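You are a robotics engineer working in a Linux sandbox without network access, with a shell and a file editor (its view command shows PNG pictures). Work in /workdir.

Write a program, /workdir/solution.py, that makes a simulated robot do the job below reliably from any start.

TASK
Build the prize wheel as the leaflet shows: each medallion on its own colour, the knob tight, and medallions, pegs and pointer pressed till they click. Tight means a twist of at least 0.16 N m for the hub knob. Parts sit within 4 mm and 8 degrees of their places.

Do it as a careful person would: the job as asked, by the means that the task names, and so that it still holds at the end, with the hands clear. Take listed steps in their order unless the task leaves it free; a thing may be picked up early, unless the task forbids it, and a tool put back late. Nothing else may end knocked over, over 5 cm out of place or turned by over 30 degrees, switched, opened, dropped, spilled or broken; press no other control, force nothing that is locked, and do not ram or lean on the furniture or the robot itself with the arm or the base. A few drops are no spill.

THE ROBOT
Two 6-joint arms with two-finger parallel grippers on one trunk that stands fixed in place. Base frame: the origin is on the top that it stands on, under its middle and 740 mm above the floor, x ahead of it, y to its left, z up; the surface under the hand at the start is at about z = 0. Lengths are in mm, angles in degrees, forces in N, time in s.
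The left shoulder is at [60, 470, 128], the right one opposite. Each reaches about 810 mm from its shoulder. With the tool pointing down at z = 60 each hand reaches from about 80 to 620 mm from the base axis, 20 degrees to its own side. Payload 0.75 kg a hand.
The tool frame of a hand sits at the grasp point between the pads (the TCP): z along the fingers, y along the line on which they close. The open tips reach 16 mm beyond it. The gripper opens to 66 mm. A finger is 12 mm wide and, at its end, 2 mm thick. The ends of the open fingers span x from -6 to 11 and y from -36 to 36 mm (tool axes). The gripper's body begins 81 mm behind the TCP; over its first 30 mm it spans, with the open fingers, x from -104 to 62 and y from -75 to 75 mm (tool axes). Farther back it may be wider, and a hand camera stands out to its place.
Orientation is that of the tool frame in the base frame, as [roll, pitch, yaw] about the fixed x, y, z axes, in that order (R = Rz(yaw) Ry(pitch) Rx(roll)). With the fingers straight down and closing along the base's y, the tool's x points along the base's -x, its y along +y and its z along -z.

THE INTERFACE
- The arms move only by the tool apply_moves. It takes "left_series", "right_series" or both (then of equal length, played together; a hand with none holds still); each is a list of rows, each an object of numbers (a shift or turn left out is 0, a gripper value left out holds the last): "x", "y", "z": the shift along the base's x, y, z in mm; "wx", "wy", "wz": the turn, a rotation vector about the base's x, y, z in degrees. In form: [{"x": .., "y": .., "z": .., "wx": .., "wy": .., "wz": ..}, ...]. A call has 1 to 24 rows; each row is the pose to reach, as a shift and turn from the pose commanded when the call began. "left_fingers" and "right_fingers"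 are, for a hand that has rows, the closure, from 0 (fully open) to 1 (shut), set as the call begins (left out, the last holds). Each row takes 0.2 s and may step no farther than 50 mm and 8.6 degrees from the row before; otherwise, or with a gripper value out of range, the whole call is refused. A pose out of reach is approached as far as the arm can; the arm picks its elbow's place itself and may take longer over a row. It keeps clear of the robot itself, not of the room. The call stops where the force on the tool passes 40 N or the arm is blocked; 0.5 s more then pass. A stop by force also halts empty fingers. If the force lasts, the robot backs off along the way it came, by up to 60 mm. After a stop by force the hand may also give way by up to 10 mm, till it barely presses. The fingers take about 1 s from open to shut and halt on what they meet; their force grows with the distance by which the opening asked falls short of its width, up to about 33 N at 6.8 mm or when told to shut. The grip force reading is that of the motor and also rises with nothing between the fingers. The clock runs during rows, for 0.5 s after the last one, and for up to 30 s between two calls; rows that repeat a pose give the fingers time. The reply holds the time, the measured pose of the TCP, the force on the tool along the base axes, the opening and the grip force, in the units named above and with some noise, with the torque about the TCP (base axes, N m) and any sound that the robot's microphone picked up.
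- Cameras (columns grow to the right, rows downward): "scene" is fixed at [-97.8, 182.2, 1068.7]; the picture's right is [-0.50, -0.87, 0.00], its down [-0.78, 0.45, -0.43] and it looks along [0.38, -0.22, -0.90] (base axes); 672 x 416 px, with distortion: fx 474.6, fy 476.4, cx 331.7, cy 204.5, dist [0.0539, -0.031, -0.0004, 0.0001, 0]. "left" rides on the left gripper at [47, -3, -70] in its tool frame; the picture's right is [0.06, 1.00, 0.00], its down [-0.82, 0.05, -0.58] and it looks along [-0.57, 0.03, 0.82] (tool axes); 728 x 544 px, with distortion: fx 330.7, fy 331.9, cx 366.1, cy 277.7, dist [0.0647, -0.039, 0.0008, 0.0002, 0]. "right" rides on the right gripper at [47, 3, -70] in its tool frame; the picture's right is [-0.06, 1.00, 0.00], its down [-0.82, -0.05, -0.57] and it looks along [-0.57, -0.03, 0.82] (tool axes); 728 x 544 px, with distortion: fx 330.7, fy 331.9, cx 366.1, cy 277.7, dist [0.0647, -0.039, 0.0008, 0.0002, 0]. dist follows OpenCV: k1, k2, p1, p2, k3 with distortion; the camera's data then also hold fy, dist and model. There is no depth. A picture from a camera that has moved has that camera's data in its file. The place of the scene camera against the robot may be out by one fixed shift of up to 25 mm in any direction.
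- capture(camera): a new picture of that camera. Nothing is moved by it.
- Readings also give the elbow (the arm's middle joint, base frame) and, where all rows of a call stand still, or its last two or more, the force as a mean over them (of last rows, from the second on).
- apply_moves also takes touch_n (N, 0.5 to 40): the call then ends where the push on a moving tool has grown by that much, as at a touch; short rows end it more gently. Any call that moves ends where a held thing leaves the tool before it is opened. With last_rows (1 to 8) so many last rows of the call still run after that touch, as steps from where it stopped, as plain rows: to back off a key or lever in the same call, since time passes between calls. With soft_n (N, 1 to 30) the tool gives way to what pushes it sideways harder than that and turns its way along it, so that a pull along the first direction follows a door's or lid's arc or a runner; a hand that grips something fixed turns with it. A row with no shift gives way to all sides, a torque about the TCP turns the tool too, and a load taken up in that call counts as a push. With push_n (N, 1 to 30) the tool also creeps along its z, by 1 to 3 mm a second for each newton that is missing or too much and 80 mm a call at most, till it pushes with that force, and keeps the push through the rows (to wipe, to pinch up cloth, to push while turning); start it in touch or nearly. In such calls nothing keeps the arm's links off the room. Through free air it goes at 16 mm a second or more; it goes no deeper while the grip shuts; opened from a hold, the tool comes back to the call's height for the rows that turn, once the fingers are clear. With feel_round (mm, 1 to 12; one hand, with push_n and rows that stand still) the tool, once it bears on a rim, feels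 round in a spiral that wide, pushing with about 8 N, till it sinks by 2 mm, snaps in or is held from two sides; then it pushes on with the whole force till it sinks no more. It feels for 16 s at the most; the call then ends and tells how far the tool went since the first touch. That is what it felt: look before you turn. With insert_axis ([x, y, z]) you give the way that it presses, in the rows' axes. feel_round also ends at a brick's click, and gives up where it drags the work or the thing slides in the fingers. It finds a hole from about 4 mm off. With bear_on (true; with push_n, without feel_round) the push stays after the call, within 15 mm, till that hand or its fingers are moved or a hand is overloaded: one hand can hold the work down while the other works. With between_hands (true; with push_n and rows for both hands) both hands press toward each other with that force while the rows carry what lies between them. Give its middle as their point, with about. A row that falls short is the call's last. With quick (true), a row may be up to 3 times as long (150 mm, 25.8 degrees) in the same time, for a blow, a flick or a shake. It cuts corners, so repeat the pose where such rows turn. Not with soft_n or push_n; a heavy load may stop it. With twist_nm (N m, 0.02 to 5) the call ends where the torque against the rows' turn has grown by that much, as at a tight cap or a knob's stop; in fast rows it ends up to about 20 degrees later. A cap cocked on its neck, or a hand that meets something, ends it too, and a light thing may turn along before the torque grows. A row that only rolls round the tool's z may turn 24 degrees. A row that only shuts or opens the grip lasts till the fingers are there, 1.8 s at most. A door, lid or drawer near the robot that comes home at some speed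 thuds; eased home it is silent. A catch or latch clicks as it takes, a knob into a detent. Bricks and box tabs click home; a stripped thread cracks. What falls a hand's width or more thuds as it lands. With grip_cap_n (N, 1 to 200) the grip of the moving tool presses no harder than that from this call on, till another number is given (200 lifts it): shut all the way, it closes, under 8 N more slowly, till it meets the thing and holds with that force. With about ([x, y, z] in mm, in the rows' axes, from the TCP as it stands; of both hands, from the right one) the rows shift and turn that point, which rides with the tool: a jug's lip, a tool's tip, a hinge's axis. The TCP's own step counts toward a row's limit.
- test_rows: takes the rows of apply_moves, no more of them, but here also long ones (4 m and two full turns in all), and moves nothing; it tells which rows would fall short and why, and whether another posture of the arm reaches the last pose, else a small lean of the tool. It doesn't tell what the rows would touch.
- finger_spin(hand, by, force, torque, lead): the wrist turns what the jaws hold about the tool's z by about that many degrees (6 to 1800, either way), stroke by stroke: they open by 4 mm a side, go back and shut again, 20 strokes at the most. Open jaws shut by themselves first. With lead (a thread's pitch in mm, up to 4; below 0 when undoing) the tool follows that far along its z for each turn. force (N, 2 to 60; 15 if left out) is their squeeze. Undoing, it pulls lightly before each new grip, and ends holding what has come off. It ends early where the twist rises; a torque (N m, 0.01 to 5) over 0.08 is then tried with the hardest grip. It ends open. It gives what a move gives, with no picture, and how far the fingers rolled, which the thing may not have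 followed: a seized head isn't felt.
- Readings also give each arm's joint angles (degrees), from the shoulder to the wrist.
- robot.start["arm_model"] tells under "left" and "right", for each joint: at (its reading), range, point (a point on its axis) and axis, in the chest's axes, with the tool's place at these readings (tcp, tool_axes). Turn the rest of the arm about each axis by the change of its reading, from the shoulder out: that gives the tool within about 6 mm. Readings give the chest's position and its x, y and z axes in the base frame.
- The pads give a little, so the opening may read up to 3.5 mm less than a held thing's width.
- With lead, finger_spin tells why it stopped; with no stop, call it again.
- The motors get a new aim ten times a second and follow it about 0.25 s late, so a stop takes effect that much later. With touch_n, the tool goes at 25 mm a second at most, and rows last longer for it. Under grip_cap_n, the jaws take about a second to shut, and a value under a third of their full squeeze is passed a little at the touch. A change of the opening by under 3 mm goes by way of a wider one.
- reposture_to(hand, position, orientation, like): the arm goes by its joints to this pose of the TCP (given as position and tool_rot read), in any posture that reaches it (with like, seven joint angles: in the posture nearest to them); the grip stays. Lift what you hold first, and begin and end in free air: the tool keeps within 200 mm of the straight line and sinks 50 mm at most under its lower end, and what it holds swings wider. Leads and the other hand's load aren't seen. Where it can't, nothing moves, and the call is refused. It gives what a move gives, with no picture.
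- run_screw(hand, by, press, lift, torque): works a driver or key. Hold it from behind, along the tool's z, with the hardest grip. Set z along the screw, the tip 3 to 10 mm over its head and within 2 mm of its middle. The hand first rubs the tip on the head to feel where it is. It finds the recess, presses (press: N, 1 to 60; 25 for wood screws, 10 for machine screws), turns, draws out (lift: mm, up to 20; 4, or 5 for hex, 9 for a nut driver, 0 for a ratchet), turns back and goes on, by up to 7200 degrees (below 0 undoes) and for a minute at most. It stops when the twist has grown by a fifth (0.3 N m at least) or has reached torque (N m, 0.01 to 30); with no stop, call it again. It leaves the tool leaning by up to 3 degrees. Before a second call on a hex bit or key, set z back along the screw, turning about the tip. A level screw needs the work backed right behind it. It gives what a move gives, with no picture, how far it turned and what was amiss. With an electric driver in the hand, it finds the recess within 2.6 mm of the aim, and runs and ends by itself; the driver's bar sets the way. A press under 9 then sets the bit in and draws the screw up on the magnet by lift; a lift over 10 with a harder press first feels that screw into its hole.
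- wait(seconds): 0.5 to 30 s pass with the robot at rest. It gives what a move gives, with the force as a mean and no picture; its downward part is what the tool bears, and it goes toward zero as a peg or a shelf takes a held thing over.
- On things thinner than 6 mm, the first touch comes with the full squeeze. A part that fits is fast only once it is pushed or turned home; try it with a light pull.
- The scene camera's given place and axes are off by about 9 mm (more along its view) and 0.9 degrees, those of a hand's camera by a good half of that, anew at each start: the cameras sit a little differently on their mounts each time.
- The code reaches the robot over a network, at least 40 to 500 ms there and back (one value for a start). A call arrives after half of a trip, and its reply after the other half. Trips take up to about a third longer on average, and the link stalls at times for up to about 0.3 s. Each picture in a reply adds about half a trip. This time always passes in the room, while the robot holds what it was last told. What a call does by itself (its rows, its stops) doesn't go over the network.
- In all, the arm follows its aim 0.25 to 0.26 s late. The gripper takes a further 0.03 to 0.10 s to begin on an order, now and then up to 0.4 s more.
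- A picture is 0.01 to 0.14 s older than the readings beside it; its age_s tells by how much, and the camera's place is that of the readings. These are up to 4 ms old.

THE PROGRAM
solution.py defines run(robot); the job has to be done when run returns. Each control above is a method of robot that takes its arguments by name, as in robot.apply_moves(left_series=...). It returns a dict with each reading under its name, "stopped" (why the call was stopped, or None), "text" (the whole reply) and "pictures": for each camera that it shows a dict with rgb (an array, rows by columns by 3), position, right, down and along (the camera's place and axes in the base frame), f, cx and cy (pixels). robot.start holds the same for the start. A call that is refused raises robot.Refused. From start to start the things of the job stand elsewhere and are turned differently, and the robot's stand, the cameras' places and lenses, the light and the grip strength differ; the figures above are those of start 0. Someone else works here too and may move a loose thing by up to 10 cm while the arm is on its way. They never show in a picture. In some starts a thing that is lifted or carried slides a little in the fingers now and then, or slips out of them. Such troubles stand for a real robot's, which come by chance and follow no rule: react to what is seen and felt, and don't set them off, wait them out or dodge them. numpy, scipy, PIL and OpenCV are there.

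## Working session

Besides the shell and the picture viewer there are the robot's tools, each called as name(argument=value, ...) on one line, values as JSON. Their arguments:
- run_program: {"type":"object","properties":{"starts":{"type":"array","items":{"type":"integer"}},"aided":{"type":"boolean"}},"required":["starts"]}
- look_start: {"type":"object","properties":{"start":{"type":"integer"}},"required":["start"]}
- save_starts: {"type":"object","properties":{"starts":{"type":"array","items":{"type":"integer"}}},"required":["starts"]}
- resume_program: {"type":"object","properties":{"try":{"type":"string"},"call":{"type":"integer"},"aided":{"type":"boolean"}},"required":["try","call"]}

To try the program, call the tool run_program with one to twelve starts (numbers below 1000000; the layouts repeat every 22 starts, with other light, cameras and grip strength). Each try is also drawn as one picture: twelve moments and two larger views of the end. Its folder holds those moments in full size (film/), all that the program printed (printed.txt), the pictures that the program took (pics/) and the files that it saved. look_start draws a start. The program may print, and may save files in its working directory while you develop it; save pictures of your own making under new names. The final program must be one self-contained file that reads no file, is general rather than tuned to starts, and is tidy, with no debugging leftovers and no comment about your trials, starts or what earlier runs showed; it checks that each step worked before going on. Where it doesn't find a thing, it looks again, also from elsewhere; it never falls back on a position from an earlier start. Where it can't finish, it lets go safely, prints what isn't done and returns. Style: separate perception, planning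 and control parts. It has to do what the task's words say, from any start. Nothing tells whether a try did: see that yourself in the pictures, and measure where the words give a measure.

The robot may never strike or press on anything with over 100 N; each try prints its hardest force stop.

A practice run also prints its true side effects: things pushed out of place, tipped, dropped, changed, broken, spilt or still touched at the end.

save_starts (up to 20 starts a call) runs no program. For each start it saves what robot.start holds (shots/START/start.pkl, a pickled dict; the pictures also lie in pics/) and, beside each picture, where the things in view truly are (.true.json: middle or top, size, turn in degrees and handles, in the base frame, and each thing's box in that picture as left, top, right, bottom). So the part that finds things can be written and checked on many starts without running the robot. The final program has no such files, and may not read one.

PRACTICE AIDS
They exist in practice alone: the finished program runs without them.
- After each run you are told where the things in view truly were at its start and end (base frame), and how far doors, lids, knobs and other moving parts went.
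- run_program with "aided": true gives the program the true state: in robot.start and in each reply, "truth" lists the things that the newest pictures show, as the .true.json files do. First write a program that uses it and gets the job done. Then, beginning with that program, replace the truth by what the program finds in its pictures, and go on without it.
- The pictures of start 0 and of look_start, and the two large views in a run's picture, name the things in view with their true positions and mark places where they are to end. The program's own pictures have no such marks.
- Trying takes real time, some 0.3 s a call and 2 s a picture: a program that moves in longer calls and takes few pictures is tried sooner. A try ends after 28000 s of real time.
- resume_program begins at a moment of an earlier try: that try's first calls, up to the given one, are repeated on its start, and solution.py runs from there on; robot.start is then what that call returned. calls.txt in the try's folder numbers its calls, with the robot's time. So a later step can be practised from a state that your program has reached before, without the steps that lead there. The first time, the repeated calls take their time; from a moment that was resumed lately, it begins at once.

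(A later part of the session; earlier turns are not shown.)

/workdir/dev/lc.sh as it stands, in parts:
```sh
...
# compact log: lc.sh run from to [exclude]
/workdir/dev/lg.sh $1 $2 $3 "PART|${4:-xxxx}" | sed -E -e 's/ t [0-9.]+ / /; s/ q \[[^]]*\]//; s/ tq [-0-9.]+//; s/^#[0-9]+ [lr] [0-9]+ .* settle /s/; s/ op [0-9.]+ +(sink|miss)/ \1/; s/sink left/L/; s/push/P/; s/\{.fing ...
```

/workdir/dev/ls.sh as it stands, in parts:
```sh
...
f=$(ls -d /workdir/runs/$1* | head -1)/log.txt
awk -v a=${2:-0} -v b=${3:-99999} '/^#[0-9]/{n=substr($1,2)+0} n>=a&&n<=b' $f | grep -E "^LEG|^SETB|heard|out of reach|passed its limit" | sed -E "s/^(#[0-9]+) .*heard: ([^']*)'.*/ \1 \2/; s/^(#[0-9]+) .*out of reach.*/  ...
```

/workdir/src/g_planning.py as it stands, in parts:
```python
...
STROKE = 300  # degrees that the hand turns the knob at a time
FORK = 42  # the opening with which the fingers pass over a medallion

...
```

```bash
cd /workdir && for r in 24 25 26; do grep -E "^#[0-9]+ [lr] " runs/042_start$r/log.txt | grep -B1 -E "passed its limit|blocked" | sed -E "s/\{[^}]*\}//; s/ t [0-9.]+//; s/ tq.* op [0-9.]+//; s/\['stopped in//; s/\(.*hand\)//; s/the force on the tool passed its limit//; s/\(the read.*//" | tr '\n' '~' | sed 's/~--~/\n/g' | cut -c1-220; echo; done; for r in 24 25 26 29; do echo $r; grep -E "^DROP|^STATE" runs/042_start$r/log.txt | sed -E 's/ medallion//; s/\.[0-9]([] ])/\1/g; s/STATE //' | awk '/^DROP/{printf "\n"} {printf "%s; ", $0}' | sed -E 's/\[-?[01] -?[01] -?[01]\] //g' | cut -c1-420; done
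```

```text
#668 l 8  [174.3 559.2 188.0] f [-0.6 -0.8 -1.9] ~#670 l 12  [161.7 566.4 192.8] f [2.4 4.3 3.3]  row 4 :  at 40 N 
#779 r 8  [527.2 -355.7 157.2] f [5.2 0.5 0.5] ~#781 r 7  [547.3 -372.6 200.1] f [12.8 2.1 7.3]  row 7 :  at 46 N 
#919 l 8  [352.3 76.9 170.7] f [-1.3 2.6 -1.7] ~#921 l 22  [247.5 542.0 226.6] f [-3.1 -2.2 -2.8]  row 22 :  at 40 N 
#1112 l 8  [493.5 590.6 158.3] f [3.3 0.8 0.0] ~#1114 l 10  [346.7 628.7 160.2] f [-1.2 -1.0 -1.0]  row 7 :  at 46 N 
#1224 r 8  [454.6 -323.7 180.8] f [0.9 0.3 -1.7] ~#1226 r 4  [528.6 -377.9 194.3] f [-2.7 -0.9 -0.3]  row 4 :  at 42 N 
#1345 l 8  [349.0 208.1 205.2] f [-4.2 3.9 -3.3] ~#1347 l 19  [551.1 417.4 217.4] f [-5.3 1.8 -3.8]  row 19 :  at 44 N 
#1564 l 8  [-34.1 373.2 207.2] f [-1.5 -1.6 -0.1] ~#1566 l 24  [166.7 550.4 188.9] f [-0.5 0.2 1.1]  row 21 :  at 40 N ~#1567 l 18  [200.3 540.4 192.7] f [3.3 -1.3 -0.9]  row 3 :  at 41 N 
#1780 l 8  [404.7 479.5 196.9] f [3.7 0.9 0.7] ~#1782 l 7  [282.5 581.5 166.6] f [-0.4 2.0 -0.9]  row 7 :  at 40 N 
#1929 r 8  [178.3 -626.8 171.2] f [-0.3 2.0 -2.0] ~#1931 r 13  [548.1 -479.5 191.7] f [11.5 2.5 6.9]  row 13 :  at 41 N 
#2080 l 8  [451.8 618.1 190.9] f [-0.5 -0.1 -1.2] ~#2082 l 24  [396.4 657.3 184.3] f [5.2 4.2 1.8] ['the left forearm leant on something, up to 42 N', 'hardest press of base, trunk or arm so far: 37 N', 'stopped in row 8
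#2203 r 8  [467.8 -316.7 197.4] f [1.3 1.1 1.3] ['hardest press of base, trunk or arm so far: 37 N']~#2205 r 3  [529.5 -358.3 207.8] f [6.7 1.2 6.8] ['hardest press of base, trunk or arm so far: 37 N', 'stopped in row 3 

#981 l 8  [495.8 443.1 172.6] f [-3.8 -0.2 -2.6] ~#983 l 20  [343.4 638.6 186.7] f [-6.6 -5.5 -3.7]  row 11 :  at 40 N ~

#1187 l 8  [239.1 605.6 195.1] f [-2.4 -0.5 -1.9] ~#1189 l 7  [285.5 604.6 211.9] f [0.6 1.4 2.8]  row 4 :  at 43 N ~#1190 l 19  [288.2 605.3 210.2] f [1.1 0.1 2.5]  row 3 :  at 55 N ~#1191 l 16  [288.9 603.6 213.1] f [0

24
135 knob 0.70 [415 -193 9] ERR [3 -10 0] tilt 0/0; 
DROP 147 knob [393 -167 59]; 171 knob 0.81 [394 -168 9] ERR [5 -11 -7] tilt 0/30; 175 red 0.96 [234 -320 14] ERR [1 -7 -0] tilt 0/0; 
DROP 186 red [233 -320 62]; 293 red 0.95 [234 -320 14] ERR [1 -7 -0] tilt 0/0; 297 yellow 0.93 [70 -193 10] ERR [3 -3 -0] tilt 0/0; 
DROP 306 yellow [70 -193 60]; 333 yellow 0.58 [61 -229 10] ERR [3 -3 -0] tilt 0/180; 336 green 0.96 [418 -246 10] ERR [1 -10 -0] tilt 0/0; 
DROP 346 green [400 -209 63]; 456 green 0.79 [415 -270 13] ERR [1 -11 0] tilt 90/90; 480 green 0.79 [230 75 35] ERR [9 -6 0] tilt 89/90; 502 green 0.79 [230 75 32] ERR [6 -5 -0] tilt 0/180; 
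25
136 knob 0.68 [404 -278 13] ERR tilt 0/0; 
DROP 148 knob [401 -282 66]; 262 knob 0.82 [400 -282 13] ERR tilt 0/0; 266 red 0.94 [182 -385 10] ERR tilt 0/0; 
DROP 276 red [212 -352 73]; 385 red 0.88 [218 -342 14] ERR [0 0 -5] tilt 0/36; 389 yellow 0.95 [465 -329 10] ERR tilt 0/0; 
DROP 400 yellow [462 -330 69]; 513 yellow 0.94 [465 -322 10] ERR tilt 0/0; 517 green 0.96 [453 -392 10] ERR tilt 0/0; 
DROP 528 green [456 -355 70]; 635 green 0.96 [462 -385 10] ERR [-2 0 -0] tilt 0/0; 659 green 0.96 [433 -445 10] ERR tilt 0/0; 662 blue 0.95 [244 -252 14] ERR [-2 0 -0] tilt 0/0; 
DROP 674 blue [268 -183 79]; 702 blue 0.93 [268 -180 14] ERR [-3 0 -0] tilt 0/0; 707 white 0.76 [452 -12 10] ERR [-4 1 -0] tilt 0/0; 
DROP 717 white [451 -16 54]; 751 white 0.57 [485 4 13] ERR tilt 90/90; 756 white 0.57 [482 6 13] ERR [-4 1 0] tilt 88/90; 784 white 0.57 [125 -45 13] ERR [-8 -3 0] tilt 89/90; 808 white 0.57 [125 45 10] ERR [-6 -4 -0] tilt 0/180; 1205 white 0.54 [272 352 14] ERR [141 303 3] tilt 0/180; 
26
130 knob 0.78 [416 -510 9] ERR [-8 -2 0] tilt 0/0; 
DROP 143 knob [425 -474 70]; 247 knob 0.81 [424 -474 9] ERR [-6 -3 0] tilt 0/0; 251 red 0.96 [519 -307 10] ERR [-4 -4 -0] tilt 0/0; 
DROP 261 red [508 -267 73]; 528 red 0.60 [390 264 17] ; 567 red 0.62 [337 277 14] ; 590 red 0.64 [382 267 14] ; 610 red 0.65 [333 279 17] ; 736 red 0.45 [340 273 14] ; 823 red 0.44 [384 269 14] ; 823 yellow 0.83 [127 -207 10] ERR [-4 -0 -0] tilt 0/0; 
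DROP 845 yellow [129 -206 49]; 963 yellow 0.69 [136 -210 10] ERR [-5 -1 -2] tilt 0/90; 968 green 0.95 [185 -279 10] ERR [-6 -2 -0] tilt 0/0; 
DROP 979 green [204 -246 67]; 1003 green 0.64 [445 344 14] ERR [211 551 3] tilt 0/180; 
29
131 knob 0.81 [414 -433 9] ERR [3 4 0] tilt 0/0; 
DROP 141 knob [414 -434 98]; 247 knob 0.81 [415 -433 9] ERR [3 4 0] tilt 0/0; 251 red 0.95 [201 -350 10] ERR [3 3 -0] tilt 0/0; 
DROP 261 red [202 -349 59]; 376 red 0.44 [398 -151 17] ERR [185 189 4] tilt 90/90; 470 red 0.72 [215 -336 13] ERR [2 4 0] tilt 90/90; 508 red 0.74 [218 -336 10] ERR [3 3 -2] tilt 0/90; 511 yellow 0.92 [204 -173 10] ERR [2 3 -0] tilt 0/0; 
DROP 529 yellow [206 -173 52]; 563 yellow 0.73 [176 -178 13] ERR [2 2 0] tilt 90/90; 585 yellow 0.74 [176 -177 10] ERR [2 3 -2] tilt 0/90; 608 yellow 0.80 [175 -178 10] ERR [1 3 -2] tilt 0/90; 631 yellow 0.80 [175 -179 10] ERR [1 1 -2] tilt 0/90; 657 yellow 0.79 [175 -178 10] ERR [1 2 -2] tilt 0/90; 683 yellow 0.80 [176 -177 10] ERR [2 3 -2] tilt 0/90; 683 green 0.96 [212 -427 10] ERR [1 2 -0] tilt 0/0; 
DROP 695 green [277 -336 86]; 804 green 0.80 [90 -333 13] ERR [2 2 0] tilt 90/90; 832 green 0.80 [125 -45 13] ERR [-1 7 0] tilt 90/90; 857 green 0.75 [128 -51 13] ERR [2 1 0] tilt 90/90; 891 green 0.72 [125 -49 13] ERR [3 2 0] tilt 90/90; 921 green 0.78 [124 -51 10] ERR [2 0 -2] tilt 0/90; 926 blue 0.96 [215 -285 10] ERR [2 3 -0] tilt 0/0; 
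DROP 938 blue [217 -285 58]; 1047 blue 0.92 [202 -257 10] ERR [2 2 -0] tilt 0/0; 
```

```bash
cd /workdir && python3 - <<'EOF'
import cv2,glob,numpy as np
ims=[cv2.imread(sorted(glob.glob('runs/042_start%d/pics/*scene.png'%s))[0]) for s in (24,26,25,29)]
cv2.imwrite('out/a.png',np.vstack([np.hstack(ims[:2]),np.hstack(ims[2:])]))
EOF
ls runs/042_start24/film
```

```text
00_0s.png
01_77s.png
02_212s.png
03_397s.png
04_749s.png
05_1024s.png
06_1553s.png
07_2120s.png
08_2612s.png
09_3054s.png
10_3757s.png
11_4256s.png
```

View /workdir/out/a.png

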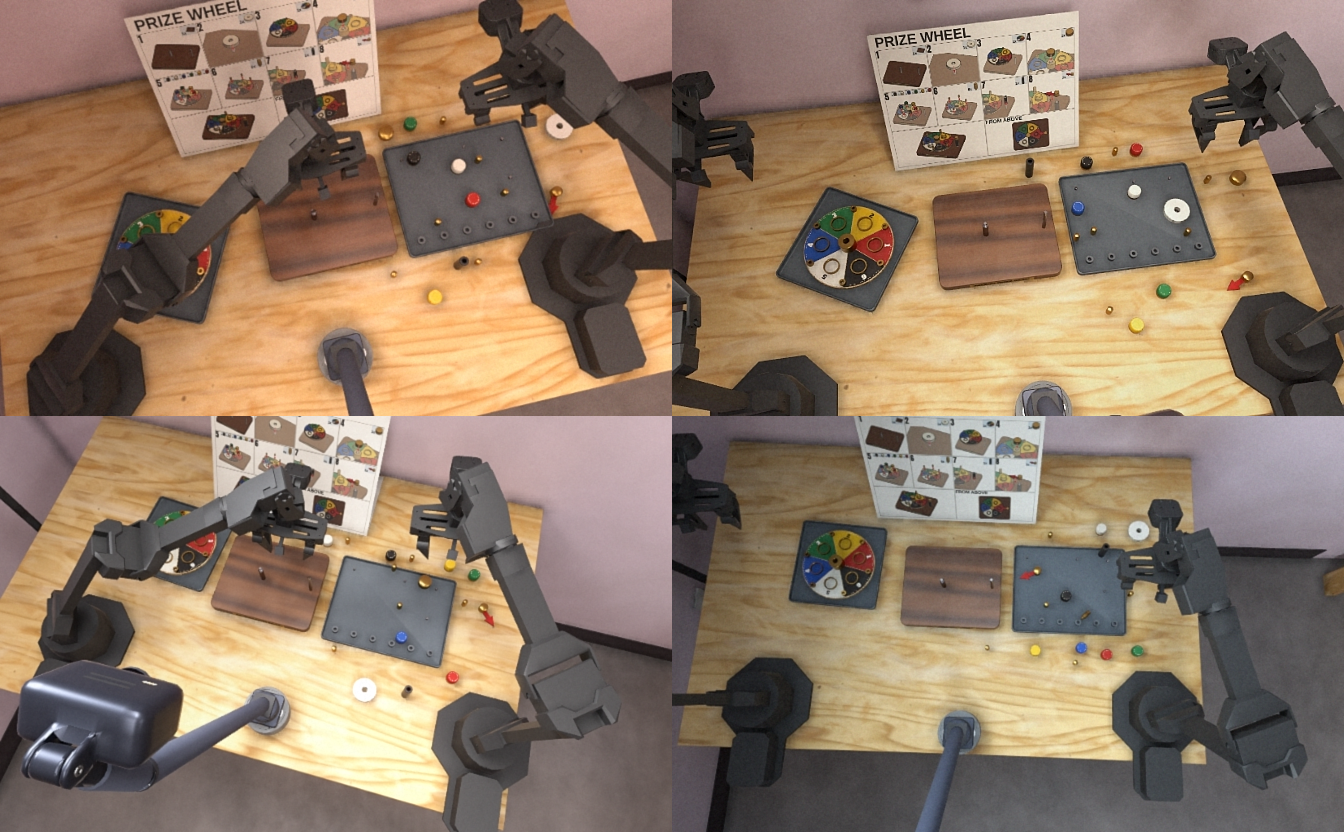

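View /workdir/runs/042_start24/film.png

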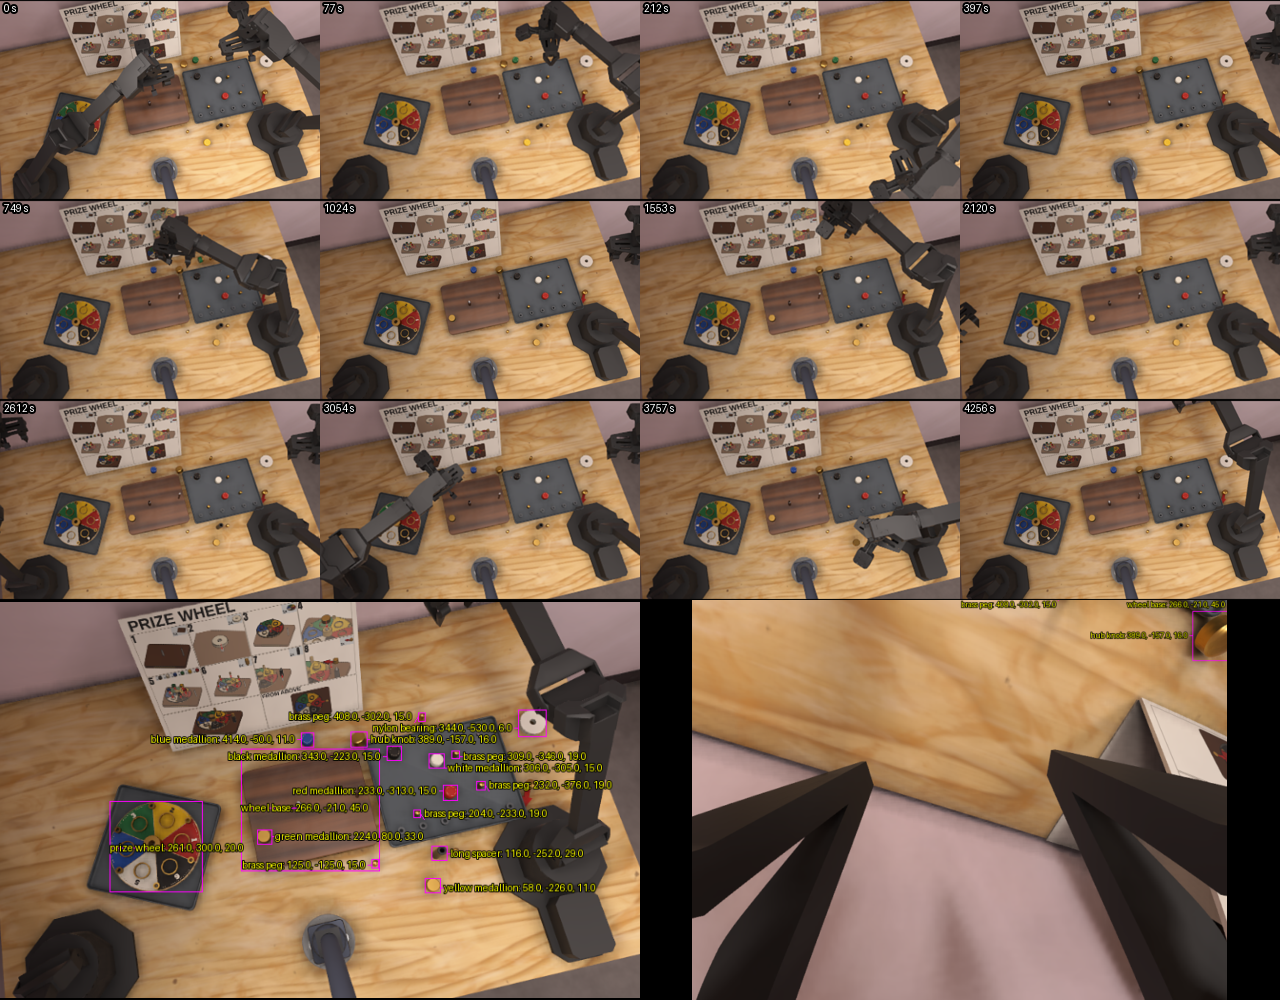

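```bash
cd /workdir && ls && wc -l src/*.py && cat dev/build.sh && cat dev/hook.py && cat dev/x5.py && cat dev/x9.py
```

```text
dev
out
pics
runs
shots
solution.py
src
start0
    98 src/a_geometry.py
    88 src/b_kinematics.py
   258 src/c_shapes.py
   393 src/d_vision.py
   121 src/e_parts.py
   290 src/f_bench.py
   393 src/g_planning.py
   193 src/h_control.py
   523 src/i_job.py
  2357 total
#!/bin/sh
cd /workdir; cat src/*.py dev/hook.py "$@" > solution.py; python3 -c "import solution"

# ---------------- DEV ----------------
import pickle, time, os, traceback, resource
np.set_printoptions(suppress=True,precision=2,linewidth=220)
VIEWS=[]; FITS=[]; T0=time.time(); LOGF=None
def log(*a):
    global LOGF
    LOGF=LOGF or open('log.txt','w'); print(*a,file=LOGF,flush=True)
def r1(x): return str(np.round(np.asarray(x,float),1).tolist()).replace(',','')
STD=('clock','left_','right_','chest','left joints','right joints')
class Halt(BaseException): pass
class Spy:
    def __init__(s,robot): s.r=robot; s.start=robot.start; s.Refused=robot.Refused; s.n=0; s.truth=robot.start.get('truth'); s.t=0; s.all=list(s.truth or []); s.start0={k:v for k,v in robot.start.items() if k!='pictures'}; s.clock=0
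    def __getattr__(s,k):
        def f(**a):
            if os.path.exists('/workdir/HALT'): raise Halt()
            t=time.time(); s.n+=1; r=getattr(s.r,k)(**a); s.t+=time.time()-t
            if r.get('truth'): s.truth=r['truth']
            if k=='capture': s.pic=r['pictures'][a['camera']]; log(f'#{s.n} capture',a['camera']); return r
            side=a.get('hand') or ('left' if 'left_series' in a else 'right'); s.clock=r.get('clock',s.clock)
            o={x[-7:]:(np.round(y,2).tolist() if not isinstance(y,str) else y) for x,y in a.items() if 'series' not in x}
            ex=[l for l in r['text'].split('\n') if l and not l.startswith(STD+('stops so',))]; ex=[l[:170] for l in ex]
            if side+'_position' in r: log(f'#{s.n}',side[0],len(a.get(side+'_series',[])),o or '','t',r['clock'],r1(r[side+'_position']),'f',r1(r[side+'_wrist_force']),'tq',r[side+'_torque'][2],'op',r[side+'_opening'],ex or '')
            else: log(f'#{s.n}',k,r['text'])
            return r
        return f
def true_of(kind,frame):
    c=carry(frame,UP*kind.height/2+[20*(kind is POINTER),0,0]); L=[t for t in SPY.truth or [] if t['name'].endswith(kind.name)]
    if not L: return ''
    t=min(L,key=lambda t:length(t['centre']-c)); return 'ERR %s tilt %d/%d'%(r1(c-t['centre']),np.degrees(np.arccos(np.clip(frame[2,2],-1,1))),t['tilt'])
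def keep(tag,kind,est): FITS.append((SPY.n,tag,kind.name,est.frame,est.share))
def trace(tag,*a):
    if tag=='sight': sh,g,f,d=a; log('   sight',type(sh).__name__,'doubt %.1f m %.0f sh %.2f'%(d,f.matched,f.share),r1(gap(f.frame,g)))
    elif tag=='fingers': log('   fingers %.2f'%a[1].share)
    elif tag=='follow': arm,q=a; log('      miss',r1(gap(arm.tool,arm.linkage.tool(q))[:3]),'q',q.round(0))
    elif tag=='play': pass
    elif tag=='look':
        arm,v=a; v.n=SPY.n; VIEWS.append(dict(n=SPY.n,pic={k:x for k,x in SPY.pic.items() if k!='rgb'},side=arm and arm.side,joints=v.joints,opening=arm and arm.opening,pose=v.pose,mount=arm and arm.rig.mount,truth=SPY.truth))
    elif tag=='guide': k,v,g,p=a; keep(tag,k,g); log('   guide',k.name,'%.2f'%g.share,r1(gap(g.frame,p.frame)[:3]))
    elif tag=='examined': p,v,sc,e=a; keep(tag,p.shape,e); log('  EXAM %.2f %.2f'%(sc,e.share),r1(gap(e.frame,p.frame)),true_of(p.shape,e.frame))
    elif tag=='closer': p,e=a; keep(tag,p.shape,e); log('  CLOSER %.2f'%e.share,r1(gap(e.frame,p.frame)),true_of(p.shape,e.frame))
    elif tag=='confirm': p,e,g=a; keep(tag,p.shape,e); log('  CONFIRM %.2f'%e.share,r1(gap(e.frame,g.frame)),true_of(p.shape,e.frame))
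    elif tag=='hold':
        h,v,s1,s2=a; k=h.part.shape; keep('seated',k,s1); keep('slipped',k,s2); I=inverse(h.arm.tool); FITS.append((SPY.n,'guess',k.name,h.arm.tool@h.guess,0))
        log('  HOLD %.2f'%s1.share,r1(gap(I@s1.frame,h.guess)[:5]),'%.2f'%s2.share,r1(gap(I@s2.frame,h.guess)[:5]),true_of(k,s1.frame))
    elif tag=='line_up': h,t,w=a; log('  LINE way',r1(w),'target',r1(t.frame[:3,3]),'sh %.2f'%t.share)
    elif tag=='leg':
        p,l,t=a; log('LEG #%d'%SPY.n,p.shape.name,r1(p.middle),'up %.1f cost %.1f'%(p.frame[2,2],l.cost),l.take.key,'op',l.take.opening,l.give.opening,'seat' if l.stop.seat else 'stage %.1f'%l.stop.frame[2,2],r1(l.stop.frame[:3,3]),'turn %.0f'%t)
    elif tag=='checkpoint':
        checkpoint(a[0],a[1][0].kind.name)
        if a[1][0].kind is BEARING:
            for p in a[0].bench.candidates: log('  PART',p.shape.name,'%.2f'%p.score,r1(p.middle),'up %.1f'%p.frame[2,2],'' if p in a[0].bench.parts else 'spare')
        if UNTIL and UNTIL(a[0]): raise Halt()
    elif tag=='setback':
        log('SETBACK #%d'%SPY.n,a[0]); SB.append(SPY.n); print('   at',SPY.n)
        if len(SB)>=MAXSB: raise Halt()
    elif tag=='sink': log('      sink left %.1f push %.1f'%a)
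    elif tag=='settle': log('      settle',r1(a[0]))
    else: log('  ',tag,*a)
RESUME=None; UNTIL=None; SB=[]; MAXSB=12
class _P(pickle.Pickler):
    def persistent_id(s,o):
        if isinstance(o,Spy): return 'SPY'
        return s.names.get(id(o))
class _U(pickle.Unpickler):
    def persistent_load(s,n): return eval(n,globals())
def checkpoint(job,name=''):
    G=globals(); me=Job.__module__
    with open(f'ck{SPY.n}.pkl','wb') as f:
        p=_P(f); p.names={id(v):k for k,v in G.items() if k not in('job','SPY') and ((isinstance(v,type) or callable(v)) and getattr(v,'__module__',0)==me or type(v).__module__==me)}
        for i,m in enumerate(MEDALLIONS): p.names[id(m)]=f'MEDALLIONS[{i}]'
        p.dump((job,SPY.all,SPY.start0))
    log('CHECKPOINT',SPY.n,name,'real %.0f cpu %.0f'%(time.time()-T0,time.process_time()))
def main(job):
    for task in (job.build, job.recover, lambda: job.persist(lambda setbacks: job.withdraw())):
        try: task()
        except (Setback, SPY.Refused) as setback: print("gave up:", setback)
    print(job.arrears())
def run(robot):
    global SPY,job
    SPY=Spy(robot); job=None
    try:
        if RESUME:
            job,SPY.all,SPY.start0=_U(open('/workdir/runs/%s/ck%d.pkl'%RESUME[:2],'rb')).load(); SPY.n=RESUME[-1]
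            if not hasattr(job,'tight'): job.tight=True
            for a in job.arms:
                if not hasattr(a,'clicks'): a.clicks=(a.side=='left')*sum(s.filled and s.clicks for s in job.bench.seats)
        else: job=Job(SPY)
        main(job); print('DONE')
    except Halt: print('HALTED')
    except Exception: log(traceback.format_exc()); print(traceback.format_exc()[-700:])
    finally:
        print('calls',SPY.n,'real %.0f robot %.0f cpu %.0f mem %d'%(time.time()-T0,SPY.t,time.process_time(),resource.getrusage(0).ru_maxrss/1000))
        checkpoint(job,'end')
        pickle.dump(dict(views=VIEWS,fits=FITS,start=SPY.start0,rigs={a.side:(a.rig.given,a.rig.values) for a in job.arms},marks={}),open('log.pkl','wb'))
MAXSB=12
MAXSB=60
_main=main
def drop(job,rng,target):
    arm=job.hold.arm; tool=arm.tool; goal=None
    for share in (.6,.4,.2,.05):
        goal=goal if goal is not None else arm.linkage.solve(shifted(tool,(target-tool[:3,3])*[share,share,0]+UP*rng.uniform(0,40)),5)
    path=route(arm.linkage,arm.joints,goal,job.bench.space([job.hold.part]),np.vstack([hand_body(round(arm.opening)),job.hold.load]))
    k=rng.integers(0,max(len(path)//2,1))
    if k: arm.follow(path[:k])
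    log('DROP',SPY.n,job.hold.part.shape.name,r1(arm.tip))
    arm.follow(path[k:],opening=arm.opening+8); arm.grip()
def main(job):
    if any('peg' in t['name'] and t['tilt']>45 for t in SPY.truth): return _main(job)
    job.persist(lambda s: job.orient() or True); b=job.bench; rng=np.random.default_rng(int(job.arms[0].readings[1]*1000)%1000)
    for kind in [KNOB,*MEDALLIONS,POINTER,SPACER,PEG,BEARING]:
        checkpoint(job,kind.name); seats=[s for s in b.seats if s.kind is kind]; state=dict(dropped=0,n=0)
        def act(sb):
            state['n']+=1
            P=[p for p in b.parts if p.shape is kind and p.score>.5]
            part=job.hold.part if job.hold else min(P,key=lambda p:p.frame[2,2]) if len(P)==len(seats) else job.find(seats)
            log('STATE',SPY.n,kind.name,'%.2f'%part.score,r1(part.middle),r1(part.frame[:3,2]),true_of(kind,part.frame))
            if state['dropped'] and not job.hold and (part.frame[2,2]>.9 and state['dropped']>1 or state['n']>6): return True
            leg,turn=Planner(b,job.arms,part,seats,job.hold,sb).next_leg(); trace('leg',part,leg,turn)
            if state['dropped'] and not job.hold and part.frame[2,2]>.9:
                job.reach(leg.take.arm,lifted(leg.take.arm.linkage,leg.take.tool,HOVER),opening=leg.take.opening)
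                if examined(job.look(leg.take.arm),part): return True
                job.miss(part,part.middle); return False
            if not job.hold: job.pick(part,leg.take)
            if not state['dropped']:
                state['dropped']=1; drop(job,rng,b.base.frame[:3,3]); job.recover(); return False
            job.set_down(leg if not leg.stop.seat else Planner(b,job.arms,part,seats,job.hold,sb).refuge())
        try: job.persist(act)
        except Setback as e: print('gave up',kind.name)
        if SPY.n>1000: break
```

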